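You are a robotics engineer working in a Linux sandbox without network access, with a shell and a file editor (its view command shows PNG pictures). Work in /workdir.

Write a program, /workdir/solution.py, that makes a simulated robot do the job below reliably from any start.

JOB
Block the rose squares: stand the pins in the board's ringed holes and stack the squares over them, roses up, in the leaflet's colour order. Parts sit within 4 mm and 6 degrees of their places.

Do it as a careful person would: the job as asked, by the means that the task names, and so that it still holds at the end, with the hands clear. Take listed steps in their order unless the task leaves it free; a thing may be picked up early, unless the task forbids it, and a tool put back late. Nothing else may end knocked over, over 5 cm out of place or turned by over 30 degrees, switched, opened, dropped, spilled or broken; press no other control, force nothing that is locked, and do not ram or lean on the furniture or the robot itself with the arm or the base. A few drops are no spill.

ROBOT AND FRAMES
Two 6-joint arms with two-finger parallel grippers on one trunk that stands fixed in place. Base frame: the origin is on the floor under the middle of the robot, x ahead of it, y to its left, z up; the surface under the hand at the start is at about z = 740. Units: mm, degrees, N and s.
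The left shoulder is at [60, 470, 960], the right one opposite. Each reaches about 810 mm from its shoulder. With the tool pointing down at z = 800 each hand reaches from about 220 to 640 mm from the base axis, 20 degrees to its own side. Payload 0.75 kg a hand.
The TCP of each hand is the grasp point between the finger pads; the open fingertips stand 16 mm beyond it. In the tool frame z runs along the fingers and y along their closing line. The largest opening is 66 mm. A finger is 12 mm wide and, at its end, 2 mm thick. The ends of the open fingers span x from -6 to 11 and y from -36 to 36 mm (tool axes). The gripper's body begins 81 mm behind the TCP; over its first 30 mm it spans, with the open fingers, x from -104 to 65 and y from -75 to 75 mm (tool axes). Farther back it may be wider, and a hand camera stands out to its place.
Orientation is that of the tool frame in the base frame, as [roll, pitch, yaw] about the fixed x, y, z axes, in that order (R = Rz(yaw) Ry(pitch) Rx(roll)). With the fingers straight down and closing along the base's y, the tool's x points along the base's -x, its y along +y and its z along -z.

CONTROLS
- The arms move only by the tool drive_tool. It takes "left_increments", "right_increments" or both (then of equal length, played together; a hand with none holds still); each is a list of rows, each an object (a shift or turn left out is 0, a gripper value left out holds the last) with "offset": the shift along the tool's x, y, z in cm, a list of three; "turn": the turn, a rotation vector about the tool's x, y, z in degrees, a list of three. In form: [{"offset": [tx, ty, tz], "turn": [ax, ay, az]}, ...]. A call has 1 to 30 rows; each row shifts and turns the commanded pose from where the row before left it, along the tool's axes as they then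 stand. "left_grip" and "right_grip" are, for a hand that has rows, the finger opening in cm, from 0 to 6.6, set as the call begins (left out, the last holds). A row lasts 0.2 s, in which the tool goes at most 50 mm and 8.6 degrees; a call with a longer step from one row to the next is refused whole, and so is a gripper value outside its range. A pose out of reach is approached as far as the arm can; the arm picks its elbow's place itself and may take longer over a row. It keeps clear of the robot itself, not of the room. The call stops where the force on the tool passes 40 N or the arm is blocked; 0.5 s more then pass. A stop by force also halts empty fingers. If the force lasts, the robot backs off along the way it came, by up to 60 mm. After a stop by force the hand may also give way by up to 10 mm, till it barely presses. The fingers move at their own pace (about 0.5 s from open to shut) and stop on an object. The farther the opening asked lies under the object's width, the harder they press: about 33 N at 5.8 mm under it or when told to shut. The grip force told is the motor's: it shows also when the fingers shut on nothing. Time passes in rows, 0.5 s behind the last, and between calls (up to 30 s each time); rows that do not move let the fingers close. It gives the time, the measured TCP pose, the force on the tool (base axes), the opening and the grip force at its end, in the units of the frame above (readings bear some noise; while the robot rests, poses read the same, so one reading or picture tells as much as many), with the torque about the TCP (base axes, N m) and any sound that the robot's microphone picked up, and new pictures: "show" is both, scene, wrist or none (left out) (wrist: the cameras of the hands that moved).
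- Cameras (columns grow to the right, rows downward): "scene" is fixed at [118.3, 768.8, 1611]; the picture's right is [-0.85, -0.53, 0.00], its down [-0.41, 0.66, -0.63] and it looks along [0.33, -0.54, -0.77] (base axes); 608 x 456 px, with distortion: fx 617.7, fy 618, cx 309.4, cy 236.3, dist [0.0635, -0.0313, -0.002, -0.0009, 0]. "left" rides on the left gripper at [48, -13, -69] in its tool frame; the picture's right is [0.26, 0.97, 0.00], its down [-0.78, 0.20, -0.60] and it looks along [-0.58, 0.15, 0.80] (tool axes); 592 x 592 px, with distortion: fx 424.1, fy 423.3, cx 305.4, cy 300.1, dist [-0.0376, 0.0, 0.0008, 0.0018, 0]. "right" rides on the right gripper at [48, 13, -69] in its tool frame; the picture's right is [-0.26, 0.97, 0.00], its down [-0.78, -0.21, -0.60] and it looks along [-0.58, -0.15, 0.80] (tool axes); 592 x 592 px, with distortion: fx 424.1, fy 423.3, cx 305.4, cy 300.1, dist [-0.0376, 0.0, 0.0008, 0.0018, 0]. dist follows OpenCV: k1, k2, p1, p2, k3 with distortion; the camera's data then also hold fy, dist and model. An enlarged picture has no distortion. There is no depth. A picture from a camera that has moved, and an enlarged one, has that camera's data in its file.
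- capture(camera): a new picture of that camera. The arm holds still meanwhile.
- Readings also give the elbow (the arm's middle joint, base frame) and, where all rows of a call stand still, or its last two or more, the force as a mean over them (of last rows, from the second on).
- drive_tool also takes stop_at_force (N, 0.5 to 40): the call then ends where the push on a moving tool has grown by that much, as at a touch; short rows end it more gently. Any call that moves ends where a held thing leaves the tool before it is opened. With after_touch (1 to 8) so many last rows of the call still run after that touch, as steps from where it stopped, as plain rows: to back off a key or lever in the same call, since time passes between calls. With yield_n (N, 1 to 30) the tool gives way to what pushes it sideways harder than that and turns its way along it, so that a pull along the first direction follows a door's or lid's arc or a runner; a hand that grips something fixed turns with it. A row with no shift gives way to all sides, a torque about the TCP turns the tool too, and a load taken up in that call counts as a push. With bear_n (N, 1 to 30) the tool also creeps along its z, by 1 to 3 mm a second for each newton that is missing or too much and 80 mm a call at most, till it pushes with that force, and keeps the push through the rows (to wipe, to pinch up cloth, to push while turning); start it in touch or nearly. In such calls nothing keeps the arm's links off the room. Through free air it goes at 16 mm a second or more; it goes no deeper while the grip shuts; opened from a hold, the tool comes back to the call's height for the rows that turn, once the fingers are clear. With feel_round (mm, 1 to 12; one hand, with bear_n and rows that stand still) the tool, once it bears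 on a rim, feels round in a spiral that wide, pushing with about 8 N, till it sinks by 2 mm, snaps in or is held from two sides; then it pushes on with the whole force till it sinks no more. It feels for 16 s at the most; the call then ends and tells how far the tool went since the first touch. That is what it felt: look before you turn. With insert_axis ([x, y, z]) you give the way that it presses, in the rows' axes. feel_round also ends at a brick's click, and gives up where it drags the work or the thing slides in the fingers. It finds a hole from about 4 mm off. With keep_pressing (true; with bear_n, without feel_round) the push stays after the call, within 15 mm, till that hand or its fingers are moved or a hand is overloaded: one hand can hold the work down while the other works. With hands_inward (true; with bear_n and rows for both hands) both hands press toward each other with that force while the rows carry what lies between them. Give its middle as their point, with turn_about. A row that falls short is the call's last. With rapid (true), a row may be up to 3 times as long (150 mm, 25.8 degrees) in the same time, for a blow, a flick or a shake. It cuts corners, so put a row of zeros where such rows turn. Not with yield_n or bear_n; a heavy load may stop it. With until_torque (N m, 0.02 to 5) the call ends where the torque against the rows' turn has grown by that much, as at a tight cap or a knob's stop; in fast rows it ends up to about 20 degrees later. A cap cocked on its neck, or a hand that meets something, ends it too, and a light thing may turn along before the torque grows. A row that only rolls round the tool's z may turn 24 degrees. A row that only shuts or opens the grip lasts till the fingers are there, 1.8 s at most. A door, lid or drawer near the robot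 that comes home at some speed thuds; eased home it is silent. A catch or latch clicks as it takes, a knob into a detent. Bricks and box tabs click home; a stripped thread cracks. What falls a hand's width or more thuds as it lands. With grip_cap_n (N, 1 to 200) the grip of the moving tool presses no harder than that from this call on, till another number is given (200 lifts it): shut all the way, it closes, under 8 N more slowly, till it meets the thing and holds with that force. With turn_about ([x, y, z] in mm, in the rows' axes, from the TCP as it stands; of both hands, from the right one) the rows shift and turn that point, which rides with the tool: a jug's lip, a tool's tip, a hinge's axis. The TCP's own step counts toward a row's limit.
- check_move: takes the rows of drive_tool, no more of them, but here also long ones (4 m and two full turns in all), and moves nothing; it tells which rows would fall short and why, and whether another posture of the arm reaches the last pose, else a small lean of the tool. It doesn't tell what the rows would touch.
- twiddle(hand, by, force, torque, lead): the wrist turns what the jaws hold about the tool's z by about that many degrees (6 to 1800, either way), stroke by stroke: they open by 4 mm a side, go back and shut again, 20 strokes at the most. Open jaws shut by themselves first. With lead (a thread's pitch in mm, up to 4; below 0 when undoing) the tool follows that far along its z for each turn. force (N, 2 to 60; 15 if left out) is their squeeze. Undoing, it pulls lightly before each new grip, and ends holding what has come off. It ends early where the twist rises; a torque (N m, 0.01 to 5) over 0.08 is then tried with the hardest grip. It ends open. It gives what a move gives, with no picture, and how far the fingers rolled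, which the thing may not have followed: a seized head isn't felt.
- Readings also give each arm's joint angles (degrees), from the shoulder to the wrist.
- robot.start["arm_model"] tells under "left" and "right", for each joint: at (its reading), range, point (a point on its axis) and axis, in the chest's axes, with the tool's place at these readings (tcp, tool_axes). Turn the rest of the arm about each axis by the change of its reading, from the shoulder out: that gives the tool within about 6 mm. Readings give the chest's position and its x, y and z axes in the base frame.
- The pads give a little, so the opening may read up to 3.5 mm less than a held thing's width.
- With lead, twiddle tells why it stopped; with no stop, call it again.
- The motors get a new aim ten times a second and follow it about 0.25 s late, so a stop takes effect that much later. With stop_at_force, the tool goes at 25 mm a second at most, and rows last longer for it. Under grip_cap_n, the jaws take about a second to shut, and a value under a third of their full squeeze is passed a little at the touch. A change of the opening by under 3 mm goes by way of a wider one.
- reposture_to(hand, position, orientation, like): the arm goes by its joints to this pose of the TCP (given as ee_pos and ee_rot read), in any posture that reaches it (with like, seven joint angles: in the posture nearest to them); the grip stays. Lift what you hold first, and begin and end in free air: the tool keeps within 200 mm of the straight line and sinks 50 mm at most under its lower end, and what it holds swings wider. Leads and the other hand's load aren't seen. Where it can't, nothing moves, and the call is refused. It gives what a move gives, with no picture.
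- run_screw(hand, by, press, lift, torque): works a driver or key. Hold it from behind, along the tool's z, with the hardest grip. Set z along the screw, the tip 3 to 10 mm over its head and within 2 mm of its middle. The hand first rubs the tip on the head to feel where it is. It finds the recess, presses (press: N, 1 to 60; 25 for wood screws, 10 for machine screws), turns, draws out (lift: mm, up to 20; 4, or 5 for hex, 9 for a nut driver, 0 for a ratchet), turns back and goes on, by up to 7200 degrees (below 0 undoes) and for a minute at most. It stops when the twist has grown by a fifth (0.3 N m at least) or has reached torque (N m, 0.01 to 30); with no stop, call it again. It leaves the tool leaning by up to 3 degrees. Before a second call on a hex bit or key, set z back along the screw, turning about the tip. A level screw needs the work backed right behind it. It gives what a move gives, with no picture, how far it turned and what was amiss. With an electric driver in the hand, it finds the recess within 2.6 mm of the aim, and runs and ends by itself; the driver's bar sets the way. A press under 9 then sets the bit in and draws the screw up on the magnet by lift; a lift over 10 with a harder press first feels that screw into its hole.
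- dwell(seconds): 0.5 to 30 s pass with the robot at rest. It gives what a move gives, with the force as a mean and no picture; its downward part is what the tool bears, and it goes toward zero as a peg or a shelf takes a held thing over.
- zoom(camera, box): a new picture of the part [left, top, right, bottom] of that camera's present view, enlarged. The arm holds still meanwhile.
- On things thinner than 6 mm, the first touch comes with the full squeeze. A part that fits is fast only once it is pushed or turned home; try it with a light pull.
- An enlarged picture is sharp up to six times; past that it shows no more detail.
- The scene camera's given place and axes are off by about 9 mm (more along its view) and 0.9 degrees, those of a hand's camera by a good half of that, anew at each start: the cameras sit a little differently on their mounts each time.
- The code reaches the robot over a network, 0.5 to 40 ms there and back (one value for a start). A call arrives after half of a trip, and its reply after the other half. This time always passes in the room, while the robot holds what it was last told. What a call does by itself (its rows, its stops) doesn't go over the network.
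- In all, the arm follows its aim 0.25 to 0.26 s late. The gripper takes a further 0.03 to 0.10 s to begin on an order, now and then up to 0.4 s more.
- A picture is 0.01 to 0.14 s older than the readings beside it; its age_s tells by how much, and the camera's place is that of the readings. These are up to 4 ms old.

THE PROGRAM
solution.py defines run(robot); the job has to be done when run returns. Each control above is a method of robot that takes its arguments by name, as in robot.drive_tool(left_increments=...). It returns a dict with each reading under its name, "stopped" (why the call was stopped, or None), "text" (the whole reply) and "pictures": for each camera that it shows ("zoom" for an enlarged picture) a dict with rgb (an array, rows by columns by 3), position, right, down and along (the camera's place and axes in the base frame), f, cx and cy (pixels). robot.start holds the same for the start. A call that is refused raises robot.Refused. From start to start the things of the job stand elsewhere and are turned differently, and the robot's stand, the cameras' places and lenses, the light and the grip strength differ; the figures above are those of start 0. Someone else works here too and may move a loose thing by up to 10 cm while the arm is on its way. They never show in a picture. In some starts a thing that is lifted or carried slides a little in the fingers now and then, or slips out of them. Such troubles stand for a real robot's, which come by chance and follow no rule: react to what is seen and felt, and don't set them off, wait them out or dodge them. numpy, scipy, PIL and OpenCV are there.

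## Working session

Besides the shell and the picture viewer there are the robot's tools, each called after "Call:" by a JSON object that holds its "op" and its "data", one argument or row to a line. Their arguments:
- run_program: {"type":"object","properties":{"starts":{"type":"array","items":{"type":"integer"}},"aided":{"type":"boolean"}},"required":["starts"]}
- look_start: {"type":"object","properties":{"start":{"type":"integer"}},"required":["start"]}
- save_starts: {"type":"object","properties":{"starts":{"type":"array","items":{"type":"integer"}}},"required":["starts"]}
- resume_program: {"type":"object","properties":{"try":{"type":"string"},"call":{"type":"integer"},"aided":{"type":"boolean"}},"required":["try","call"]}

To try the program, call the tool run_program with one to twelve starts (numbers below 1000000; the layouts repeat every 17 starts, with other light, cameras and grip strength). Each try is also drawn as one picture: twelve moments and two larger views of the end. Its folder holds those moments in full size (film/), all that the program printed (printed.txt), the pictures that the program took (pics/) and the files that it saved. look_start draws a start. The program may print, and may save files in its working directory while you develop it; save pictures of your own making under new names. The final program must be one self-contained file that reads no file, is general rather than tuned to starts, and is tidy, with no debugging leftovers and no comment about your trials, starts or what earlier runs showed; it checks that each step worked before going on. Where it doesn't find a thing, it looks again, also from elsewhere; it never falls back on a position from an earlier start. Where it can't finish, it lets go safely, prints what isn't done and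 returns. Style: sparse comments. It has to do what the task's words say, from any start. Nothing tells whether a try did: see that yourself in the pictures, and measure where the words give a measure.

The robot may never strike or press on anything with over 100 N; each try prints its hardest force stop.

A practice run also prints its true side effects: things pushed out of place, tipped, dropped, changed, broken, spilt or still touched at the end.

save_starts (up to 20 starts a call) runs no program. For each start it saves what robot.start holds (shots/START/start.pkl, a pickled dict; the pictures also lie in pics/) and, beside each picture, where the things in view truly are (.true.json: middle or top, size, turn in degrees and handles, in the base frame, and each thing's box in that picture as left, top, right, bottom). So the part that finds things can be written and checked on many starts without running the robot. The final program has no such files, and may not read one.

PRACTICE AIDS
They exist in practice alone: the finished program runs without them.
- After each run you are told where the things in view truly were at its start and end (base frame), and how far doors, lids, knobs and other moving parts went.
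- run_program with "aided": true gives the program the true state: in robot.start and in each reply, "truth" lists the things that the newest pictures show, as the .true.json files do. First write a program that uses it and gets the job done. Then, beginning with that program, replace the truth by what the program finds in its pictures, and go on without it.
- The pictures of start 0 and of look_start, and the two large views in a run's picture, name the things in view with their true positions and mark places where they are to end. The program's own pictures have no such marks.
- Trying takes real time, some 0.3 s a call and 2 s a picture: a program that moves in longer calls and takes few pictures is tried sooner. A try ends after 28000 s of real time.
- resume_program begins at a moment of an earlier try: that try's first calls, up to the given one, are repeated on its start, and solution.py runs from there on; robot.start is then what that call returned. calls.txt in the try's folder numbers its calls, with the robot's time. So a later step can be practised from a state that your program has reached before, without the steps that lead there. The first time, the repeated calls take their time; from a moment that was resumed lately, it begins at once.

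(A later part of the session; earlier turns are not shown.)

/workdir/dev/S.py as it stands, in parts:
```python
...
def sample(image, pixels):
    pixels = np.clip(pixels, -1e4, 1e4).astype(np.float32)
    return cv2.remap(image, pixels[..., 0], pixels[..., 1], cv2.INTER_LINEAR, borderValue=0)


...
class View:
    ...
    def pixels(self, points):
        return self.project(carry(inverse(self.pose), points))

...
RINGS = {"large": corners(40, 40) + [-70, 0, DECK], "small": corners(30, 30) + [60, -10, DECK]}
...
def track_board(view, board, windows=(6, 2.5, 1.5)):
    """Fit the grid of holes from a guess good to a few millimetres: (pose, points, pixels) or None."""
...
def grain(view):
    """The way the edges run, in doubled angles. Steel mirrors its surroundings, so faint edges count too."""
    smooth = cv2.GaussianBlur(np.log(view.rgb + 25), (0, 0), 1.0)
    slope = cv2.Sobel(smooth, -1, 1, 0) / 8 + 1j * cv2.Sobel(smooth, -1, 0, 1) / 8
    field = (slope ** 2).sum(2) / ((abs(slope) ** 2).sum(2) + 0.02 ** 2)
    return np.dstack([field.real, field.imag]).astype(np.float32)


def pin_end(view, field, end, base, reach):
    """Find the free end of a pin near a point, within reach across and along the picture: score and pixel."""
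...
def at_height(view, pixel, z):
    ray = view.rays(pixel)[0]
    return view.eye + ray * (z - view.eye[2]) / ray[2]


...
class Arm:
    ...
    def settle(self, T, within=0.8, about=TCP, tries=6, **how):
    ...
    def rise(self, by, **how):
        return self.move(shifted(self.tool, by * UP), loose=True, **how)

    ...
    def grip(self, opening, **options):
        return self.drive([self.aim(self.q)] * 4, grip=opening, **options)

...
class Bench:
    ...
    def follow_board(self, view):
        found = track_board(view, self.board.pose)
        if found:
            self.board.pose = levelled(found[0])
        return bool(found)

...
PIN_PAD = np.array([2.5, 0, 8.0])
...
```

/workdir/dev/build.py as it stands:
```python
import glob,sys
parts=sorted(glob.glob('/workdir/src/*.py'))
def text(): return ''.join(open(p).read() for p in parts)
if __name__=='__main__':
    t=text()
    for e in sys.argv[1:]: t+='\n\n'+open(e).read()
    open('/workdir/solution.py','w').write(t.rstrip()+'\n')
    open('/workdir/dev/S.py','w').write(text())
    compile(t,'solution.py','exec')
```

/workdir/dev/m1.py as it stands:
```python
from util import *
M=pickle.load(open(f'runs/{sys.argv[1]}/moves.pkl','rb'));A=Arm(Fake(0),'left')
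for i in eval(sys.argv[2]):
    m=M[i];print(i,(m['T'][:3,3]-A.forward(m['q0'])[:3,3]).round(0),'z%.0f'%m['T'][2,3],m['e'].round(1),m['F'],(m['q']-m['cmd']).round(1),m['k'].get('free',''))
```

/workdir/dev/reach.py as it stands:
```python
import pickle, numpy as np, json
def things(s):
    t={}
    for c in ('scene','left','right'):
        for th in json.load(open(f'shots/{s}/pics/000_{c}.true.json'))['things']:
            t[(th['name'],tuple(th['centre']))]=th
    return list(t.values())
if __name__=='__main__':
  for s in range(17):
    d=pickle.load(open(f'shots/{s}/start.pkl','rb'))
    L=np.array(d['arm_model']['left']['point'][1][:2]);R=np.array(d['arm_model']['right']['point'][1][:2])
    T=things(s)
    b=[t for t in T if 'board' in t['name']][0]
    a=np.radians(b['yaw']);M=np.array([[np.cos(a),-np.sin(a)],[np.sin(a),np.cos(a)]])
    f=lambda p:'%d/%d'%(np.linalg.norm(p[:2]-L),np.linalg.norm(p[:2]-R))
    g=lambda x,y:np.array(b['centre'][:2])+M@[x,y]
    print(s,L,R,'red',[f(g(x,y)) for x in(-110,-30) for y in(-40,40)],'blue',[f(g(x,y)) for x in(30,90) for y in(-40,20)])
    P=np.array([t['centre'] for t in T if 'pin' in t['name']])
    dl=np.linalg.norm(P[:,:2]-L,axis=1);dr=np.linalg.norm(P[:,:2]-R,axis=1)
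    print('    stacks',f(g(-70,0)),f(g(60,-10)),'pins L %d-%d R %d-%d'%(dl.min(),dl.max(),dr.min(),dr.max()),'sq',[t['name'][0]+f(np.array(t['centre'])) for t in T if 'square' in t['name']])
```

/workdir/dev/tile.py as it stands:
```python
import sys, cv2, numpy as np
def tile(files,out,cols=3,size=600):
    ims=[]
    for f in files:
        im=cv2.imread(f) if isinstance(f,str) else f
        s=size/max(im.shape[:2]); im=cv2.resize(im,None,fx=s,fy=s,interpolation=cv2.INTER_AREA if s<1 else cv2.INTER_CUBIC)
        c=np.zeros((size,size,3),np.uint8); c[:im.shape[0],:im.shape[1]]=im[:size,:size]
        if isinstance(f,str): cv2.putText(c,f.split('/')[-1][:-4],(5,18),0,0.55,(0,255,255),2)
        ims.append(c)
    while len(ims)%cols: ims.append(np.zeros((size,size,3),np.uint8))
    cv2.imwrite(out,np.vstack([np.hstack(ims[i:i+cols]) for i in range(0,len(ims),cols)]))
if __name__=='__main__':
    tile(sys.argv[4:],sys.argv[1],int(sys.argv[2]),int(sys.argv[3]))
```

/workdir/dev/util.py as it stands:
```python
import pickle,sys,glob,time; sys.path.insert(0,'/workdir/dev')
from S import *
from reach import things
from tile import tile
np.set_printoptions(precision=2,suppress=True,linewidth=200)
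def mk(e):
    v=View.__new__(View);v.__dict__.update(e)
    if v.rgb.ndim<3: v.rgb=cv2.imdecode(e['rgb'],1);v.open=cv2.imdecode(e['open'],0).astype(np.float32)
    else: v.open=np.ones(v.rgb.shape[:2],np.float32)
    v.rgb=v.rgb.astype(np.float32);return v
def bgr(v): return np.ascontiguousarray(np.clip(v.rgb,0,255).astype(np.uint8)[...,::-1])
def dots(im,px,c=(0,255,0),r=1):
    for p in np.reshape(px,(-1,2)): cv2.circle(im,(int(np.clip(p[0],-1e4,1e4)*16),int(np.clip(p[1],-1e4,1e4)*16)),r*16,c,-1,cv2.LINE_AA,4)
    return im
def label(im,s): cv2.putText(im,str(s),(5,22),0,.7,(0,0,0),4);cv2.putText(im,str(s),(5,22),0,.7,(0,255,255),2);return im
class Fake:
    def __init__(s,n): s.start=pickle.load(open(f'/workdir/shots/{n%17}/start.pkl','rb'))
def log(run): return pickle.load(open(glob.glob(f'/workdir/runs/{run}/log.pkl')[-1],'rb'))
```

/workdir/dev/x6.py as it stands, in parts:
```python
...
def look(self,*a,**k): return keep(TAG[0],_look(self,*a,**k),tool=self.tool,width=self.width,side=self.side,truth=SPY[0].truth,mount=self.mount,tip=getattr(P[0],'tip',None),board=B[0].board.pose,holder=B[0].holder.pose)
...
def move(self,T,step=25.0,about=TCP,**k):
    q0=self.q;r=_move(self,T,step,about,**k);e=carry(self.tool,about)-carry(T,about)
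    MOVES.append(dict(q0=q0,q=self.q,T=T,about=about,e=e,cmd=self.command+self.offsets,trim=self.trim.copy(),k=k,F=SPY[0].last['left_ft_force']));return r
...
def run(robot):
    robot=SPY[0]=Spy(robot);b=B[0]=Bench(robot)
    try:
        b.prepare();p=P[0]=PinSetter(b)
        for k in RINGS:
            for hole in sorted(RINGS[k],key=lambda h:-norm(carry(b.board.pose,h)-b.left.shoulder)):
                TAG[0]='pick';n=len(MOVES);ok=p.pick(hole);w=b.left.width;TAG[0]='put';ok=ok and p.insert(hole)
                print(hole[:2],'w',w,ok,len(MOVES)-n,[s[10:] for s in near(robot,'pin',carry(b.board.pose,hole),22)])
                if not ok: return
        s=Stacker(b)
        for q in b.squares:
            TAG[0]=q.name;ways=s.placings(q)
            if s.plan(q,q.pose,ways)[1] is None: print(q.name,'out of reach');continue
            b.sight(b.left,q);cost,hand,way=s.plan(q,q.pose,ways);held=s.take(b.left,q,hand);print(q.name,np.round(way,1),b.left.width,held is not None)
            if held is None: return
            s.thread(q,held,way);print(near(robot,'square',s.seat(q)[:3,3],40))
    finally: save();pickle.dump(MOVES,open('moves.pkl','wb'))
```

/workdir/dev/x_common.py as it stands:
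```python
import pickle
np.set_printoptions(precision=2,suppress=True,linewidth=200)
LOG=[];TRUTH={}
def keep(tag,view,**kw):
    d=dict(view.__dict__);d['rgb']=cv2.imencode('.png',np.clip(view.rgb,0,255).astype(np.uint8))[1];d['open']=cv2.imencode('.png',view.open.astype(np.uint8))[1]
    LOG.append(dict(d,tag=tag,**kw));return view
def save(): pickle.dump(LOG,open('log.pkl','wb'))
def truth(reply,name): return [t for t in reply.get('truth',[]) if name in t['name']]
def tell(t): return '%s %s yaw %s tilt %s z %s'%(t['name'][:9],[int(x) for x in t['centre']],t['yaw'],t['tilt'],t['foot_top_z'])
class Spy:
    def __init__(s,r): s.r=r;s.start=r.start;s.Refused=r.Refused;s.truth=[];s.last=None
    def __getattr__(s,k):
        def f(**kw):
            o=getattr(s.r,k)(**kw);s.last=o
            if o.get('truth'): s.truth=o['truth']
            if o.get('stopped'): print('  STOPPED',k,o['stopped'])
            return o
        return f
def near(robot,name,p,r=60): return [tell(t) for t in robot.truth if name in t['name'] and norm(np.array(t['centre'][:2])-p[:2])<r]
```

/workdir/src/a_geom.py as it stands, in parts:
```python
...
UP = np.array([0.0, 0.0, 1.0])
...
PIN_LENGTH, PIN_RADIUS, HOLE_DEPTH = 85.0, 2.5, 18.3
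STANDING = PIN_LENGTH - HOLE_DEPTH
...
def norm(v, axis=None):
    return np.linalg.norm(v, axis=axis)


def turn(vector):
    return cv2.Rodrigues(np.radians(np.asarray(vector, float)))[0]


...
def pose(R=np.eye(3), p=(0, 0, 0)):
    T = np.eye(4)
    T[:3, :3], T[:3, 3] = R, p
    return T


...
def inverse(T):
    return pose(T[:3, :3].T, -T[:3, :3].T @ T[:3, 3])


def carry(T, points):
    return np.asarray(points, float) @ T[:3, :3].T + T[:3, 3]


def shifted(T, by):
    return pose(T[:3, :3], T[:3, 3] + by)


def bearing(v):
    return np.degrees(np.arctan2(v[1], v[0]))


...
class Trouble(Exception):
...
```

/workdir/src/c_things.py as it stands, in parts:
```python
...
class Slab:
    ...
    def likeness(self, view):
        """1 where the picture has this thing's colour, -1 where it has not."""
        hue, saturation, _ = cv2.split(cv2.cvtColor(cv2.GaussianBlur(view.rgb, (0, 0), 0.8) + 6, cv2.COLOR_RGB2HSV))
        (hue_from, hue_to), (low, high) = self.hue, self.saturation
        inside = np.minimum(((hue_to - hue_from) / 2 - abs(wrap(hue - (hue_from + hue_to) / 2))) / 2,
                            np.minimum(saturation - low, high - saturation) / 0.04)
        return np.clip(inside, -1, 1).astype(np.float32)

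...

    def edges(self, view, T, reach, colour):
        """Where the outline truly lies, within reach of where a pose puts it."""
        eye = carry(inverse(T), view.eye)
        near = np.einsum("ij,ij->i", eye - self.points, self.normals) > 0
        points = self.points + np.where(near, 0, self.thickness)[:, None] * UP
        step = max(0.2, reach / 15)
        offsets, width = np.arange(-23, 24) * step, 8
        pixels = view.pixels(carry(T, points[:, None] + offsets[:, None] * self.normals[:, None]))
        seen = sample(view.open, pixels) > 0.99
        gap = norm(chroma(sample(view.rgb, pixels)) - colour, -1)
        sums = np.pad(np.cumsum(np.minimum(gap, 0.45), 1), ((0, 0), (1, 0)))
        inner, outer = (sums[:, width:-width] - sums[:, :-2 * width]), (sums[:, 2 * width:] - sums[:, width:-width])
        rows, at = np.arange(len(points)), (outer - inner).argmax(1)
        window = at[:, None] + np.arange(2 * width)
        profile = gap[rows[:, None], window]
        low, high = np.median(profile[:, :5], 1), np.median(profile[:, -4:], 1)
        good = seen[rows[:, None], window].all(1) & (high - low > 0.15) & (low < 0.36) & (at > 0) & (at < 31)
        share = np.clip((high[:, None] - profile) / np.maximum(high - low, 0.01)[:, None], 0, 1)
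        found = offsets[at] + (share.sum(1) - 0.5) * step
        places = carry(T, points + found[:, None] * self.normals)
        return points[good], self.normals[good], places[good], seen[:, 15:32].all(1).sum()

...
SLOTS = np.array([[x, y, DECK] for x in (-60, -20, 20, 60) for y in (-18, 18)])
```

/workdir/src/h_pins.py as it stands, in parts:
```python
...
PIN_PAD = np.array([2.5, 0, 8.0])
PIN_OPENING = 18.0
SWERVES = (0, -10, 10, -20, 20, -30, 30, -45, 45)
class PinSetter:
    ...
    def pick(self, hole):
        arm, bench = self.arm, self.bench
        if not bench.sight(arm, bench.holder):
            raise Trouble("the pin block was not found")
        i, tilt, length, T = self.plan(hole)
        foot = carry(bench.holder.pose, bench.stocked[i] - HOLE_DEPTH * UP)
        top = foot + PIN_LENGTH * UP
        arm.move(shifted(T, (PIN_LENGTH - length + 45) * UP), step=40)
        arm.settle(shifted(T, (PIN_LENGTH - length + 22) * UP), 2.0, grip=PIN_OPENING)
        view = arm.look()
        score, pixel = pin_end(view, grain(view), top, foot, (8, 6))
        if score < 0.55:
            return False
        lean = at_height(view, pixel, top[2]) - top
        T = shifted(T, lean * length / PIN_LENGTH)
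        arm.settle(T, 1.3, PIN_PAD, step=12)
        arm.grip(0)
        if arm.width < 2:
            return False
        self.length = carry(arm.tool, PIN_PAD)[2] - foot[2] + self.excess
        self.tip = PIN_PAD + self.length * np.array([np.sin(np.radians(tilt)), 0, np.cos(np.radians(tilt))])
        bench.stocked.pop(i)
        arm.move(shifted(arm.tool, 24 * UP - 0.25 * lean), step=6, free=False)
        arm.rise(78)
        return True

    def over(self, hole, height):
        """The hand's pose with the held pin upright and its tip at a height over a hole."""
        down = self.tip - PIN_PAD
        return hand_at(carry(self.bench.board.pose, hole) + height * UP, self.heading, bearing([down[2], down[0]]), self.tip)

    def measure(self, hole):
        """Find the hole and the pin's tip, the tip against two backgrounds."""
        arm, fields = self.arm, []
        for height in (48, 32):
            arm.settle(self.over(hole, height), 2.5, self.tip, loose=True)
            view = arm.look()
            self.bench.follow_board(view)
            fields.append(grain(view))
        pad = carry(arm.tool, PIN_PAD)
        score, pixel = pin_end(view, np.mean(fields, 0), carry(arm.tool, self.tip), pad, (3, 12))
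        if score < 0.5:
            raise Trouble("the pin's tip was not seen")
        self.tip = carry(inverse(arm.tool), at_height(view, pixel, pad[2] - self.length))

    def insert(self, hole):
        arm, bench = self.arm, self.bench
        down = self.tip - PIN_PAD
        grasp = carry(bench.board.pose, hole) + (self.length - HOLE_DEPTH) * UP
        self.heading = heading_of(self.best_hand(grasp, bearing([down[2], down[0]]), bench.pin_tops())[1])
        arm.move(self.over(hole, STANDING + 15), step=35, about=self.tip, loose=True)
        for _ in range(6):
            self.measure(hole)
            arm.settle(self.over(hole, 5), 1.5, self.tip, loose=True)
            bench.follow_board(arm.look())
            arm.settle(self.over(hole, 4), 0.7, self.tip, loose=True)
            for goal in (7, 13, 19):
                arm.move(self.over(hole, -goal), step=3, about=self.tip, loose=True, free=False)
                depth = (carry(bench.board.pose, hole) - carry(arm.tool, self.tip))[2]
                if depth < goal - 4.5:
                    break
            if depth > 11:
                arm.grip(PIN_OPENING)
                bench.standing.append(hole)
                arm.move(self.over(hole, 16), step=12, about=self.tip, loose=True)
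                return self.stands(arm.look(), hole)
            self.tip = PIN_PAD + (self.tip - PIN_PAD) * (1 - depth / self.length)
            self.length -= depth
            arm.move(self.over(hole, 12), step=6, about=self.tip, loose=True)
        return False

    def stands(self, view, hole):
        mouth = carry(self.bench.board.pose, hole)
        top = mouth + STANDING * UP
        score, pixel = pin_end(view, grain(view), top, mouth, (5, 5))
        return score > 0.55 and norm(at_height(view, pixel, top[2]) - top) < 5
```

View /workdir/dev/t.png

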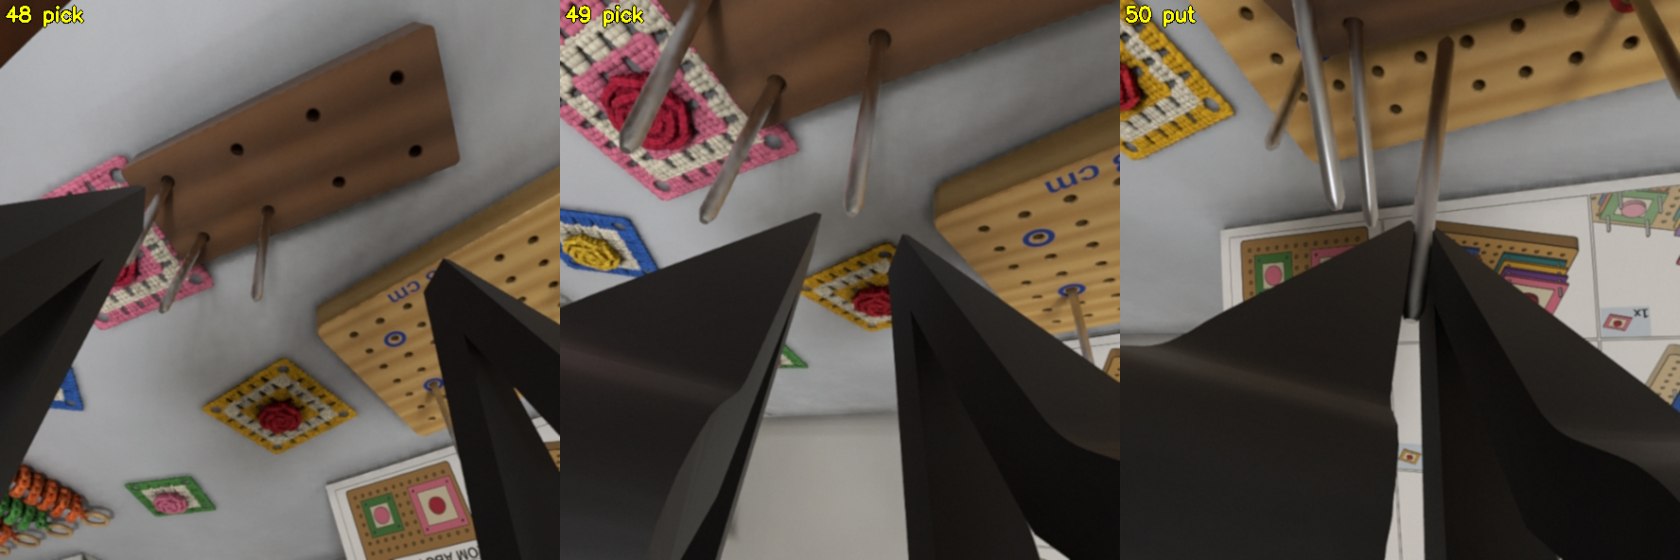

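```bash
cd /workdir && cat > dev/v7.py <<'E'
from util import *
ims=[]
for run,idx in(('013_start0',[-1]),('013_start4',[17,23,29,38,47])):
    L=log(run)
    for i in idx:
        e=L[i];v=mk(e);tops=carry(e['board'],np.vstack(list(RINGS.values()))+[0,0,STANDING]);top=min(tops,key=lambda t:norm((t-carry(e['tool'],PIN_PAD))[:2]))
        s,px=pin_end(v,grain(v),top,top-60*UP,(5,5));print('%.2f'%s,(at_height(v,px,top[2])-top).round(1))
        im=bgr(v);dots(im,px);dots(im,v.pixels(top),(0,0,255));ims.append(cv2.resize(im[:280,260:400],None,fx=2,fy=2))
cv2.imwrite('dev/t.png',np.hstack(ims))
E
python3 dev/v7.py
```

```text
0.59 [-5.2  2.1  0. ]
0.79 [-2.   0.9  0. ]
0.85 [ 1.6 -0.4  0. ]
0.87 [0.8 1.3 0. ]
0.90 [ 0.2 -1.   0. ]
0.77 [2.4 1.2 0. ]
```

View /workdir/dev/t.png

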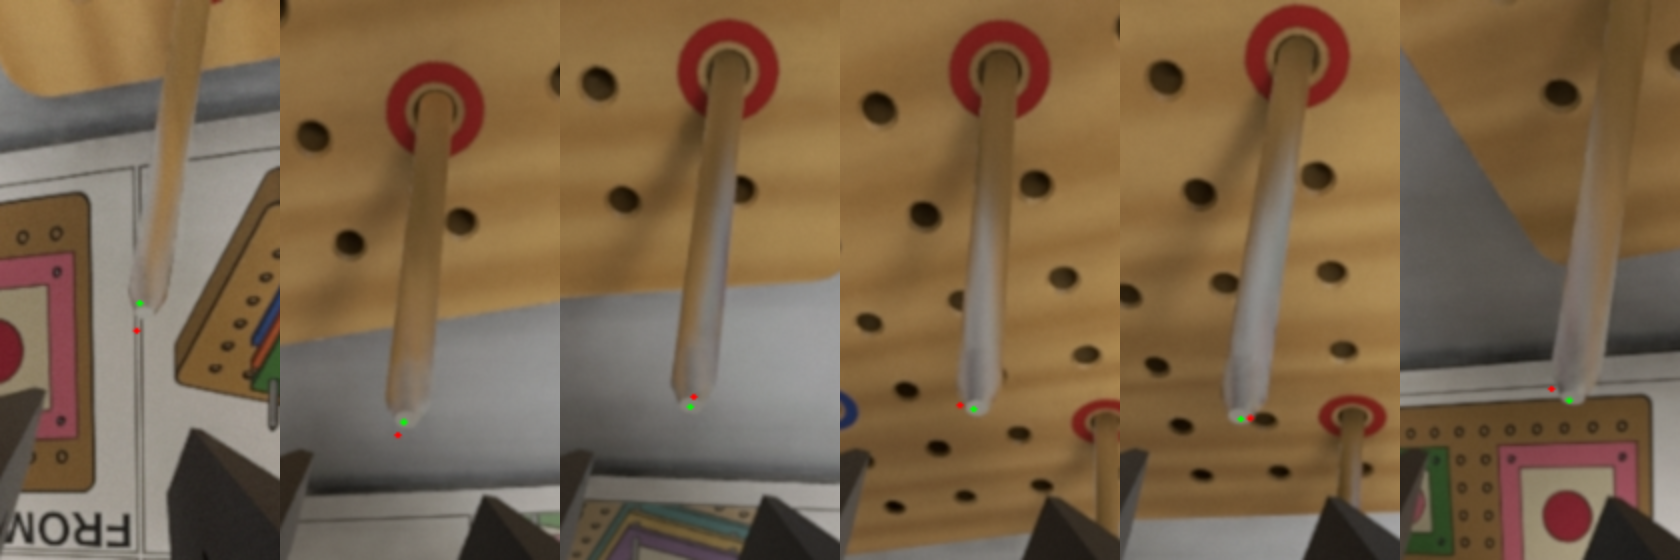

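```bash
cd /workdir && cat > src/d_pinview.py <<'E'
# ---------------------------------------------------------------- pins in pictures

def grain(view):
    """The way the edges run, in doubled angles. Steel mirrors its surroundings, so faint edges count too."""
    smooth = cv2.GaussianBlur(np.log(view.rgb + 25), (0, 0), 1.0)
    slope = cv2.Sobel(smooth, -1, 1, 0) / 8 + 1j * cv2.Sobel(smooth, -1, 0, 1) / 8
    field = view.open * (slope ** 2).sum(2) / ((abs(slope) ** 2).sum(2) + 0.02 ** 2)
    return np.dstack([field.real, field.imag]).astype(np.float32)


def pin_scores(view, end, base, ends):
    """How well a pin's pointed end and its shaft show, for each place of the end; with their shares in view."""
    axis = (end - base) / norm(end - base)
    angles = np.arange(36) * np.pi / 18
    circle = np.c_[np.cos(angles), np.sin(angles)] @ np.linalg.svd(axis[None])[2][1:]
    rings = np.vstack([end + 1.2 * circle, end - 4.5 * axis + PIN_RADIUS * circle, base + PIN_RADIUS * circle])
    hull = cv2.convexHull(view.pixels(rings).astype(np.float32))[:, 0] @ [1, 1j]
    hull = np.r_[hull, hull[0]]
    lengths = np.r_[0, np.cumsum(abs(np.diff(hull)))]
    outline = np.interp(np.linspace(0, lengths[-1], 300), lengths, hull)
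    tangents = np.gradient(outline) / abs(np.gradient(outline))
    near, far = view.pixels(np.array([end, base])) @ [1, 1j]
    outward, scale = (near - far) / abs(near - far), view.K[0, 0] / norm(end - view.eye)
    beyond = near + scale * outward * (np.arange(3, 8)[:, None] + [-2.5j, 2.5j]).ravel()
    points, normals = np.r_[outline, beyond], -np.r_[tangents, np.full(len(beyond), outward)] ** 2
    back, index = ((near - points) / (near - far)).real, np.arange(len(points))
    cap = (back < 2.5 * scale / abs(near - far)) & (index < len(outline))
    shaft = ~cap & (back < 1) & (index < len(outline)) & (index % 3 == 0)
    weights = np.c_[cap / cap.sum() - 0.04 * (index >= len(outline)), shaft / max(shaft.sum(), 1)]
    weights *= sample(view.open, np.dstack([points.real, points.imag])).T
    used = weights.any(1)
    if not used.any():
        return np.zeros((len(ends), 2)), np.zeros(2)
    places = points[used] + np.outer(view.pixels(ends) @ [1, 1j] - near, 1 - back[used])
    found = sample(grain(view), np.dstack([places.real, places.imag]))
    return (found[..., 0] * normals[used].real + found[..., 1] * normals[used].imag) @ weights[used], \
        np.maximum(weights, 0).sum(0)


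def find_pin(views, end, base, reach):
    """Search for a pin's free end at its height, across and along the line of sight: its place, or None."""
    across, along = (np.arange(-r, r + 0.01, 0.2) for r in reach)
    grid = np.stack(np.meshgrid(along, across, [0]), -1).reshape(-1, 3)
    ends = end + grid @ turn([0, 0, bearing(views[0].pose[:3, 2] + views[0].pose[:3, 1])]).T
    scores, shares = (sum(part) for part in zip(*(pin_scores(view, end, base, ends) for view in views)))
    best = scores.sum(1).argmax()
    cap, shaft = scores[best] / np.maximum(shares, 0.4)
    find_pin.last = cap, shaft
    return ends[best] if shaft > 0.4 and cap > 0.25 else None


E
python3 - <<'E'
def sub(f,a,b):
    t=open(f).read();assert a in t,(f,a);open(f,'w').write(t.replace(a,b))
sub('src/c_things.py','''    def edges(self''','''    def match(self, view, T):
        """From 0 to 1: how much more of this thing's colour shows just inside its outline than outside."""
        rim, normals = self.points[:120] + self.thickness * UP, self.normals[:120]
        far = np.einsum("ij,ij->i", carry(inverse(T), view.eye) - rim, normals) < 0
        pixels = view.pixels(carry(T, np.array([rim - 5 * normals, rim + 5 * normals - np.outer(~far, self.thickness * UP)])))
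        seen = sample(view.open, pixels).min(0) > 0.99
        inner, outer = sample(self.likeness(view), pixels)[:, seen]
        return (inner - outer).sum() / 2 / max(seen.sum(), 10)

    def edges(self''')
E
python3 dev/build.py; cat > dev/v5.py <<'E'
from util import *
f2=lambda:'%.2f/%.2f'%find_pin.last
for run in('012_start0','012_start2','013_start0','013_start4'):
    L=log(run);P=[i for i in range(1,len(L)) if L[i]['tag']=='put' and L[i-1]['tag']=='pick'];old=run<'013'
    for i0 in P:
        o='';V=[mk(L[i]) for i in(i0,i0+1)];V[0].pose=V[1].pose;e=L[i0+1];tip=carry(e['tool'],e['tip']);pad=carry(e['tool'],PIN_PAD);t0=time.time()
        for W in([V[0]],[V[1]],V):
            p=find_pin(W,tip,pad,(3,12));o+=' | %s %s'%(f2(),None if p is None else (p-tip)[:2].round(1))
        e=L[i0-1-old];v=mk(e);tops=carry(e['holder'],SLOTS+[0,0,STANDING]);top=min(tops,key=lambda t:norm((t-carry(e['tool'],PIN_PAD))[:2]))
        p=find_pin([v],top,top-STANDING*UP,(8,8));o+=' || holder %s %s'%(f2(),None if p is None else (p-top)[:2].round(1));print(i0,o,'%.1fs'%(time.time()-t0))
L=log('012_start2');V=[mk(e) for e in L if e['tag']=='end'];B=L[-1]['board']
for v in V:
    f=track_board(v,B);v.pose=B@inverse(f[0])@v.pose if f else v.pose;print(bool(f),end=' ')
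print()
for k,W in zip(RINGS,(V[:3],V[3:])):
    for h in list(RINGS[k])+[RINGS[k].mean(0)+[0,20,0]]:
        m=carry(B,h);top=m+STANDING*UP;o=''
        for w in([W[0]],[W[1]],[W[2]],W):
            p=find_pin(w,top,m,(4,4));o+=' | %s %s'%(f2(),None if p is None else (p-top)[:2].round(1))
        print(h[:2],o)
E
python3 dev/v5.py
```

```text
16  | 0.76/0.72 [ 2.3 -0.7] | 0.90/0.72 [ 2.7 -1.4] | 0.78/0.72 [ 2.6 -1.2] || holder 0.98/0.68 [ 2.6 -1.8] 0.3s
25  | 1.09/0.69 [-2.8  1.2] | 0.80/0.75 [-2.2  1.1] | 0.92/0.71 [-2.6  1.1] || holder 0.56/0.63 [-8.7  1.7] 0.3s
34  | 0.52/0.65 [-2.   2.1] | 0.73/0.80 [-2.3  2.2] | 0.61/0.72 [-2.2  2.2] || holder 0.99/0.59 [-4.6 -1.3] 0.2s
16  | 1.14/0.84 [ 1.9 -0.8] | 0.99/0.85 [ 2.2 -0.9] | 1.06/0.84 [ 1.9 -0.8] || holder 1.05/0.80 [-0.7 -3. ] 0.2s
25  | 0.80/0.50 [-0.6  0.1] | 0.71/0.68 [-0.9  0.6] | 0.70/0.64 [-0.9  0.6] || holder 0.93/0.51 [-3.1 -5.4] 0.2s
34  | 0.76/0.66 [-4.3  2.1] | 0.98/0.80 [ 2.2 -1.1] | 0.65/0.78 [ 2. -1.] || holder 0.82/0.77 [ 0.4 -1.6] 0.3s
43  | 0.70/0.78 [ 1.7 -0.6] | 0.68/0.78 [ 1.9 -0.7] | 0.69/0.78 [ 1.7 -0.6] || holder 0.87/0.48 [-1.7 -5.9] 0.2s
52  | 0.99/0.69 [-0.2  0.5] | 0.76/0.63 [-0.6  0.7] | 0.87/0.66 [-0.4  0.6] || holder 0.75/0.67 [-3.2  0.6] 0.3s
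61  | 0.81/0.68 [-0.2 -0.4] | 0.67/0.72 [ 0.5 -0.4] | 0.70/0.70 [ 0.1 -0.3] || holder 0.82/0.48 [-6.4  0.5] 0.2s
70  | 0.57/0.55 [-0.2  0.8] | 0.83/0.54 [-0.3  0.6] | 0.67/0.56 [-0.2  0.8] || holder 0.74/0.50 [-6.2  1.3] 0.3s
79  | 0.77/0.82 [-0.4  0.4] | 0.68/0.77 [-0.1  0.3] | 0.72/0.80 [-0.3  0.4] || holder 0.90/0.50 [2.1 0.3] 0.3s
14  | 1.02/0.78 [-0.9  0.5] | 1.03/0.71 [-0.7  0.4] | 1.02/0.74 [-0.7  0.4] || holder 0.98/0.77 [-5.9 -0.4] 0.3s
14  | 0.91/0.86 [-3.8  2. ] | 1.01/0.87 [-3.8  2. ] | 0.96/0.86 [-3.8  2. ] || holder 0.90/0.82 [ 4.5 -1.2] 0.3s
20  | 0.76/0.86 [-5.4  1.9] | 0.65/0.90 [-5.2  1.9] | 0.70/0.88 [-5.2  1.9] || holder 0.78/0.53 [ 0.7 -2.7] 0.3s
26  | 0.87/0.69 [-5.8  3.2] | 0.84/0.76 [-5.6  3.3] | 0.81/0.75 [-5.4  3.3] || holder 1.02/0.42 [ 0.4 -5. ] 0.3s
32  | 0.71/0.90 [-3.5  2.8] | 0.81/0.87 [-4.8  2.1] | 0.75/0.89 [-5.   2.3] || holder 0.50/0.66 [-0.2 -5.7] 0.3s
41  | 0.85/0.75 [-5.8  4.1] | 0.55/0.74 [-5.4  4. ] | 0.70/0.74 [-5.8  4.1] || holder 0.89/0.42 [ 0.8 -5.5] 0.3s
50  | 0.91/0.85 [-5.9  3.7] | 0.91/0.88 [-6.1  3.8] | 0.90/0.86 [-6.1  3.8] || holder 0.70/0.60 [ 5.5 -6.2] 0.3s
True True True True True True 
[-110.  -40.]  | 0.72/0.66 [-0.2 -0.1] | 0.91/0.55 [0.4 0.5] | 0.86/0.64 [0.  0.4] | 0.78/0.60 [0.1 0.3]
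[-110.   40.]  | 1.04/0.62 [-0.1  1.9] | 0.71/0.63 [-0.4  2.2] | 0.00/0.08 None | 0.85/0.60 [-0.2  2.1]
[-30. -40.]  | 0.93/0.69 [ 0.1 -0.4] | 0.86/0.72 [ 0.1 -0.2] | 0.63/0.47 [-0.1 -0.3] | 0.79/0.63 [ 0.1 -0.4]
[-30.  40.]  | 0.15/0.64 None | 0.00/0.00 None | 0.41/0.43 [ 0.7 -0.1] | 0.38/0.50 [ 0.6 -0.1]
[-70.  20.]  | 0.28/0.06 None | 0.28/-0.19 None | 0.21/-0.12 None | 0.13/-0.10 None
[ 30. -40.]  | 0.97/0.72 [-0.3 -0.3] | 0.86/0.59 [0. 0.] | 0.89/0.65 [0.3 0.3] | 0.88/0.65 [-0.1  0.2]
[30. 20.]  | 0.86/0.71 [-0.3  2.3] | 0.42/0.47 [-2.6  3.3] | 0.00/0.69 None | 0.43/0.65 [-0.1  2.2]
[ 90. -40.]  | 0.61/0.73 [0.8 2.6] | 1.15/0.76 [ 0.4 -0.4] | 1.02/0.78 [0.8 0.2] | 0.84/0.76 [0.4 0.2]
[90. 20.]  | 0.01/0.81 None | 0.80/0.36 None | 0.00/0.56 None | 0.79/0.57 [ 0.6 -0.4]
[60. 10.]  | 0.36/0.22 None | 0.50/-0.22 None | 0.13/-0.40 None | 0.19/-0.15 None
```

```bash
cd /workdir && python3 - <<'E'
def sub(f,a,b):
    t=open(f).read();assert a in t,(f,a);open(f,'w').write(t.replace(a,b))
sub('src/d_pinview.py','shaft > 0.4 and','shaft > 0.33 and')
t=open('src/h_pins.py').read()
a=t.index('        view = arm.look()\n        score, pixel = pin_end(view, grain(view), top, foot');b=t.index('    def over(')
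t=t[:a]+'''        found = find_pin([arm.look()], top, foot + HOLE_DEPTH * UP, (9, 9))
        if found is None:
            return False
        # A pin drawn askew jams and lifts the block: take it as it leans, and stand it upright first.
        lean = np.degrees(np.cross(UP, found - top) @ T[:3, 1] / PIN_LENGTH)
        leaning = pose(p=foot) @ pose(turn(lean * T[:3, 1])) @ shifted(T, -foot)
        arm.move(shifted(T, found - top + (PIN_LENGTH - length + 6) * UP), step=12)
        arm.settle(leaning, 1.5, PIN_PAD, step=8)
        arm.grip(0)
        if arm.width < 2:
            return False
        self.length = carry(arm.tool, PIN_PAD)[2] - foot[2] + self.excess
        self.tip = PIN_PAD + self.length * np.array([np.sin(np.radians(tilt)), 0, np.cos(np.radians(tilt))])
        upright = arm.tool @ inverse(leaning) @ T
        arm.move(upright, step=3, free=False)
        arm.move(shifted(upright, 28 * UP), step=5, free=False)
        view = arm.look()
        stayed, lifted = (bench.holder.match(view, shifted(bench.holder.pose, z * UP)) for z in (0, 24))
        self.debug = stayed, lifted
        if lifted > max(stayed, 0.3):
            arm.move(upright, step=5, free=False)
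            return False
        bench.stocked.pop(i)
        arm.rise(75)
        return True

'''+t[b:]
a=t.index('        arm, fields = self.arm, []');b=t.index('    def insert(')
t=t[:a]+'''        arm, views = self.arm, []
        for height in (48, 32):
            arm.settle(self.over(hole, height), 2.5, self.tip, loose=True)
            views.append(arm.look())
            self.bench.follow_board(views[-1])
        views[0].pose, pad = views[1].pose, carry(arm.tool, PIN_PAD)
        found = find_pin(views, carry(arm.tool, self.tip), pad, (3, 12))
        if found is None:
            raise Trouble("the pin's tip was not seen")
        self.tip = carry(inverse(arm.tool), found)

'''+t[b:]
t=t.replace('''        top = mouth + STANDING * UP
        score, pixel = pin_end(view, grain(view), top, mouth, (5, 5))
        return score > 0.55 and norm(at_height(view, pixel, top[2]) - top) < 5
''','''        return find_pin([view], mouth + STANDING * UP, mouth, (4, 4)) is not None
''').replace('arm.settle(self.over(hole, 4), 0.7,','arm.settle(self.over(hole, 4), 1.0,').replace('PIN_OPENING = 18.0','PIN_OPENING = 20.0')
open('src/h_pins.py','w').write(t)
sub('dev/x6.py',"print(hole[:2],'w',w,ok,","print(hole[:2],'w',w,'%.1f/%.1f'%p.debug,ok,")
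E
python3 dev/build.py dev/x_common.py dev/x6.py
```

```text
(no output)
```

Call:
{"op": "run_program", "data": {
  "starts": [0,4],
  "aided": true
}}

```text
start 0: the program crashed; ended at 478 s after 394 calls; force stops 0; side effects: none; picture: runs/014_start0/film.png
truly, at the start (base frame, mm): blocking board middle [524.0, 151.0, 752.0], turned 179.0 degrees; blocking pin middle [304.0, 206.0, 789.0], turned -97.0 degrees; blocking pin middle [339.0, 201.0, 789.0], turned -97.0 degrees; blocking pin middle [299.0, 166.0, 789.0], turned -97.0 degrees; blocking pin middle [334.0, 161.0, 789.0], turned -97.0 degrees; large rose square middle [357.0, 409.0, 747.0], turned 87.0 degrees; large rose square middle [515.0, -69.0, 747.0], turned 151.0 degrees; large rose square middle [552.0, 332.0, 747.0], turned -145.0 degrees; large rose square middle [333.0, -56.0, 747.0], turned -85.0 degrees; blocking pin middle [293.0, 126.0, 789.0], turned -97.0 degrees; blocking pin middle [329.0, 122.0, 789.0], turned -97.0 degrees; blocking pin middle [288.0, 87.0, 789.0], turned -97.0 degrees; blocking pin middle [324.0, 82.0, 789.0], turned -97.0 degrees; small rose square middle [352.0, -235.0, 747.0], turned 138.0 degrees; small rose square middle [638.0, 495.0, 747.0], turned 133.0 degrees; small rose square middle [609.0, -226.0, 747.0], turned 118.0 degrees
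truly, at the end (base frame, mm): blocking board middle [524.0, 151.0, 752.0], turned 179.0 degrees; blocking pin middle [633.0, 109.0, 789.0], turned -79.0 degrees; blocking pin middle [552.0, 112.0, 790.0], turned -84.0 degrees; blocking pin middle [634.0, 189.0, 789.0], turned -73.0 degrees; blocking pin middle [554.0, 191.0, 789.0], turned -78.0 degrees; large rose square middle [591.0, 150.0, 772.0], turned 89.0 degrees; large rose square middle [515.0, -69.0, 747.0], turned 151.0 degrees; large rose square middle [552.0, 332.0, 747.0], turned -145.0 degrees; large rose square middle [333.0, -56.0, 747.0], turned -85.0 degrees; blocking pin middle [492.0, 133.0, 790.0], turned -82.0 degrees; blocking pin middle [494.0, 192.0, 789.0], turned -80.0 degrees; blocking pin middle [433.0, 133.0, 789.0], turned -85.0 degrees; blocking pin middle [434.0, 193.0, 789.0], turned -81.0 degrees; small rose square middle [352.0, -235.0, 747.0], turned 138.0 degrees; small rose square middle [638.0, 495.0, 747.0], turned 133.0 degrees; small rose square middle [609.0, -226.0, 747.0], turned 118.0 degrees
   tip [-0.3  0.1  0.2] len 73.1[-110.   40.] w 3.8 0.8/0.1 True 18 ['[633, 109, 789] yaw -79.0 tilt 0 z [747.0, 832.0]']
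   tip [-1.6  0.3  0.8] len 72.0[-110.  -40.] w 3.8 0.9/0.1 True 23 ['[634, 189, 789] yaw -73.0 tilt 0 z [747.0, 832.0]']
   tip [ 2.8  0.2 -1. ] len 72.6[-30.  40.] w 3.6 0.8/0.1 True 19 ['[553, 112, 790] yaw -84.0 tilt 2 z [747.0, 832.0]']
   tip [-1.9  0.3  0.7] len 73.0[-30. -40.] w 3.8 0.9/0.1 True 23 ['[555, 191, 790] yaw -78.0 tilt 1 z [747.0, 832.0]']
   tip [ 2.2  0.2 -0.8] len 72.1[30. 20.] w 3.8 0.9/0.1 True 21 ['[492, 133, 790] yaw -82.0 tilt 2 z [747.0, 832.0]']
   tip [ 2.   0.1 -0.7] len 73.0[ 30. -40.] w 3.8 0.9/0.0 True 17 ['[494, 192, 789] yaw -80.0 tilt 0 z [747.0, 832.0]']
   tip [-1.7  0.1  0.6] len 72.8[90. 20.] w 3.8 0.9/0.0 True 19 ['[433, 133, 789] yaw -85.0 tilt 0 z [747.0, 832.0]']
   tip [ 2.2  0.2 -0.8] len 73.3[ 90. -40.] w 3.8 1.0/0.0 True 20 ['[434, 193, 790] yaw -81.0 tilt 2 z [747.0, 832.0]']
teal [  0.2  25.  -32.    0.6] 36.1 True
['large ros [591, 150, 772] yaw 89.0 tilt 0 z [765.0, 780.0]']
blue out of reach
Traceback (most recent call last):
  File "solution.py", line 1141, in run
    b.sight(b.left,q);cost,hand,way=s.plan(q,q.pose,ways);held=s.take(b.left,q,hand);print(q.name,np.round(way,1),b.left.width,held is not None)
                                                               ~~~~~~^^^^^^^^^^^^^^^
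  File "solution.py", line 1036, in take
    arm.move(shifted(hand, max(40, arm.tool[2, 3] - hand[2, 3] - 20) * UP), step=40, grip=TAKE_OPENING)
                                                    ~~~~^^^^^^
TypeError: 'NoneType' object is not subscriptable

start 4: the program ran to its end; ended at 347 s after 288 calls; force stops 0; side effects: blocking pin5 is still touched; picture: runs/014_start4/film.png
truly, at the start (base frame, mm): blocking board middle [582.0, 178.0, 752.0], turned -84.0 degrees; blocking pin middle [356.0, 182.0, 789.0], turned -83.0 degrees; blocking pin middle [392.0, 187.0, 789.0], turned -83.0 degrees; blocking pin middle [362.0, 142.0, 789.0], turned -83.0 degrees; blocking pin middle [397.0, 147.0, 789.0], turned -83.0 degrees; large rose square middle [494.0, 411.0, 747.0], turned -86.0 degrees; large rose square middle [605.0, -42.0, 747.0], turned -80.0 degrees; large rose square middle [634.0, 394.0, 747.0], turned -107.0 degrees; large rose square middle [405.0, -37.0, 747.0], turned -98.0 degrees; blocking pin middle [367.0, 103.0, 789.0], turned -83.0 degrees; blocking pin middle [402.0, 107.0, 789.0], turned -83.0 degrees; blocking pin middle [372.0, 63.0, 789.0], turned -83.0 degrees; blocking pin middle [407.0, 68.0, 789.0], turned -83.0 degrees; small rose square middle [457.0, -197.0, 747.0], turned -129.0 degrees; small rose square middle [366.0, 452.0, 747.0], turned 177.0 degrees; small rose square middle [678.0, -234.0, 747.0], turned 73.0 degrees
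truly, at the end (base frame, mm): blocking board middle [582.0, 178.0, 752.0], turned -84.0 degrees; blocking pin middle [618.0, 211.0, 789.0], turned -69.0 degrees; blocking pin middle [609.0, 292.0, 790.0], turned -72.0 degrees; blocking pin middle [539.0, 203.0, 789.0], turned -72.0 degrees; blocking pin middle [530.0, 283.0, 789.0], turned -68.0 degrees; large rose square middle [494.0, 411.0, 747.0], turned -86.0 degrees; large rose square middle [605.0, -42.0, 747.0], turned -80.0 degrees; large rose square middle [634.0, 394.0, 747.0], turned -107.0 degrees; large rose square middle [409.0, -46.0, 747.0], turned -99.0 degrees; blocking pin middle [607.0, 90.0, 819.0], turned -77.0 degrees; blocking pin middle [446.0, 72.0, 788.0], turned -107.0 degrees; blocking pin middle [408.0, 36.0, 789.0], turned -92.0 degrees; blocking pin middle [440.0, 33.0, 788.0], turned -92.0 degrees; small rose square middle [457.0, -197.0, 747.0], turned -129.0 degrees; small rose square middle [366.0, 452.0, 747.0], turned 177.0 degrees; small rose square middle [678.0, -234.0, 747.0], turned 73.0 degrees
   tip [ 3.6  0.2 -1.3] len 73.6[-30.  40.] w 3.8 0.7/0.1 True 16 ['[618, 212, 789] yaw -69.0 tilt 0 z [747.0, 832.0]']
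   tip [ 1.6  0.1 -0.6] len 72.4[-110.   40.] w 3.4 0.9/0.2 True 20 ['[609, 292, 790] yaw -72.0 tilt 2 z [747.0, 832.0]']
   tip [ 2.5 -0.1 -0.9] len 72.4[-30. -40.] w 3.8 0.8/0.0 True 18 ['[539, 203, 789] yaw -72.0 tilt 0 z [747.0, 832.0]']
   tip [ 0.4  0.1 -0.2] len 72.8[-110.  -40.] w 3.8 0.8/-0.0 True 22 ['[530, 283, 789] yaw -68.0 tilt 0 z [747.0, 832.0]']
   tip [ 2.3  0.  -1.4] len 73.0   tip [ 1.7 -0.2 -1.1] len 72.5   tip [ 0.7  0.1 -0.5] len 72.7   tip [ 0.2 -0.1 -0.1] len 72.6   tip [ 0.3 -0.1 -0.2] len 72.6   tip [ 1.4  0.1 -1. ] len 72.5[90. 20.] w 3.8 0.8/-0.0 False 53 ['[607, 90, 819] yaw -77.0 tilt 1 z [777.0, 862.0]']
```

```bash
cd /workdir && python3 dev/m1.py 014_start4 "range(-26,0)"; cat > dev/v8.py <<'E'
from util import *
L=log(sys.argv[1]);ims=[]
for i in eval(sys.argv[2]):
    e=L[i];v=mk(e);tip=carry(e['tool'],e['tip']);H=carry(e['board'],np.vstack(list(RINGS.values())));h=min(H,key=lambda h:norm((h-tip)[:2]))
    f=track_board(v,e['board']);px=v.pixels(np.array([tip,h]));x0=int(px[0,0])-40;y0=max(0,int(px[0,1])-50)
    im=cv2.resize(bgr(v)[y0:y0+110,x0:x0+80],None,fx=3,fy=3,interpolation=cv2.INTER_CUBIC);dots(im,(px-[x0,y0]+.5)*3-.5,r=2);ims.append(label(im,'%d h%.0f %s'%(i,tip[2]-h[2],f and len(f[1]))))
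    print(i,(tip-h).round(1),f and (f[0][:3,3]-e['board'][:3,3]).round(1),[t['centre'] for t in e['truth'] if t['name']=='blocking pin' and norm(t['centre'][:2]-tip[:2])<25])
ims+=[ims[0]*0]*(-len(ims)%7);cv2.imwrite('dev/t.png',np.vstack([np.hstack(ims[k:k+7]) for k in range(0,len(ims),7)]))
E
python3 dev/v8.py 014_start4 "range(-14,0)"
```

```text
-26 [-0.  1. -2.] z848 [ 0.8 -1.4  1.9] [0.3, 0.0, -0.6] [ 0.   1.7  0.  -0.   0.2  0.1] 
-25 [-1.  1. -2.] z848 [-1.7  0.2 -2.4] [1.6, -1.6, -2.2] [ 0.   1.9  0.2  0.2  0.5 -0.1] 
-24 [ 1. -0.  3.] z848 [-0.4  0.7 -1.3] [-8.9, 6.5, -3.2] [-0.1  1.9  0.3  0.2  0.3 -0.3] 
-23 [  0.  -1. -10.] z837 [ 1.3 -1.2  6.9] [-13.4, 7.9, -0.5] [ 0.   1.1  0.4  0.1  0.1 -0.2] False
-22 [-1.  1. 12.] z856 [ 0.7 -1.   0.3] [-5.0, 4.9, -2.2] [ 0.1  2.1 -0.4 -0.1  0.6  0. ] 
-21 [-1.  1. 36.] z892 [-0.1 -0.1 -0.1] [4.3, -2.3, -1.1] [ 0.   1.9 -0.1  0.   0.6 -0.1] 
-20 [ -0.   0. -16.] z876 [ 0.7 -0.1  0.7] [11.9, -6.9, 0.5] [ 0.1  1.6  0.5 -0.4 -0.2  0.6] 
-19 [ -0.  -0. -27.] z849 [-0.8 -1.2  0.8] [-1.0, 0.1, -1.3] [ 0.   1.7  0.2  0.4  0.3 -0.3] 
-18 [ 0.  1. -2.] z848 [-0.  -0.7  1.9] [-6.1, 4.8, -0.3] [ 0.1  1.7 -0.  -0.   0.6  0.1] 
-17 [-0.  1. -2.] z848 [ 0.3  0.5 -1. ] [-0.9, 0.7, -1.6] [-0.   1.8  0.4 -0.2 -0.1  0.3] 
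-16 [ -0.  -1. -10.] z837 [ 2.1 -0.6  7. ] [-1.4, 0.9, -0.2] [ 0.   1.1  0.4 -0.4  0.   0.4] False
-15 [-1.  0. 12.] z856 [-0.2  0.4  0. ] [-6.1, 3.4, -3.5] [-0.   1.7  0.4  0.   0.1  0. ] 
-14 [ 0. -1. 36.] z892 [-1.5  0.5 -1. ] [15.0, -10.4, -0.9] [-0.   1.5  0.9  0.3 -0.1 -0.1] 
-13 [  1.  -1. -15.] z876 [-0.9  0.1  1.9] [-11.4, 8.0, -3.2] [ 0.   1.3  0.8 -0.   0.   0.2] 
-12 [  1.  -0. -30.] z849 [-0.2  0.7  1.1] [-5.6, 4.2, -1.3] [ 0.1  1.5  0.5 -0.5  0.2  0.7] 
-11 [ 0. -1. -2.] z848 [1.1 0.1 1.8] [12.6, -7.5, -0.6] [ 0.1  1.5  0.5 -0.6 -0.1  0.5] 
-10 [-1. -0. -2.] z848 [-0.9  0.4 -0.1] [-2.3, 1.2, -2.4] [ 0.   1.5  0.7 -0.1  0.1  0.2] 
-9 [  1.  -0. -11.] z837 [ 1.2 -1.9  6.9] [-10.6, 6.8, 0.1] [0.  1.  0.5 0.1 0.  0.1] False
-8 [-1.  1. 12.] z856 [-0.4 -2.1  0. ] [10.0, -7.4, -0.8] [ 0.   1.8  0.3  0.5  0.1 -0.5] 
-7 [ 0.  2. 36.] z892 [ 0.3 -0.4  0.6] [1.0, -0.9, -1.6] [ 0.1  1.6  0.5 -0.4 -0.1  0.3] 
-6 [ -0.   0. -17.] z876 [-0.9 -0.3  1. ] [-7.8, 5.9, -1.6] [ 0.   1.5  0.6  0.1  0.1 -0.2] 
-5 [  0.   0. -28.] z849 [-0.1 -0.3 -0.3] [12.0, -7.6, -1.1] [ 0.1  1.7  0.3 -0.3  0.2  0.3] 
-4 [ 0.  0. -1.] z848 [ 0.3  1.  -1.4] [4.3, -1.8, -1.5] [ 0.1  1.6  0.9 -0.8 -0.5  1. ] 
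-3 [-0. -1.  2.] z848 [-0.5  0.8 -1.1] [-6.6, 6.3, -3.1] [-0.   1.7  0.5 -0.2  0.2  0.2] 
-2 [  0.  -1. -10.] z837 [ 2.9 -2.9  6.9] [11.5, -9.0, 1.7] [ 0.   1.2  0.3 -0.1 -0.2  0.5] False
-1 [-2.  2. 12.] z856 [-0.7 -0.8  0.3] [-3.5, 2.9, -1.7] [ 0.   1.5  0.8  0.2 -0.3 -0.2] 
-14 [-0.7  0.4 31.6] None [[607.0, 91.0, 839.0]]
-13 [-0. -0.  5.] None [[608.0, 90.0, 812.0]]
-12 [-0.   0.9 48. ] None [[608.0, 91.0, 856.0]]
-11 [ 0.2 -0.9 34.7] None [[608.0, 90.0, 842.0]]
-10 [ 0.1 -1.2  6.3] None [[608.0, 89.0, 814.0]]
-9 [ 0.  -0.3 48. ] None [[608.0, 90.0, 856.0]]
-8 [ 0.6 -0.1 32.6] None [[608.0, 90.0, 840.0]]
-7 [-0.6 -1.   6. ] None [[608.0, 89.0, 814.0]]
-6 [-1.7  0.4 46.8] None [[606.0, 91.0, 854.0]]
-5 [-0.3 -0.1 34.9] None [[607.0, 90.0, 842.0]]
-4 [0.  0.5 6.3] None [[608.0, 91.0, 814.0]]
-3 [ 0.3 -0.5 48.7] None [[608.0, 90.0, 856.0]]
-2 [-0.6 -0.6 33.3] None [[607.0, 90.0, 841.0]]
-1 [-0.1 -0.1  4.6] None [[608.0, 90.0, 812.0]]
```

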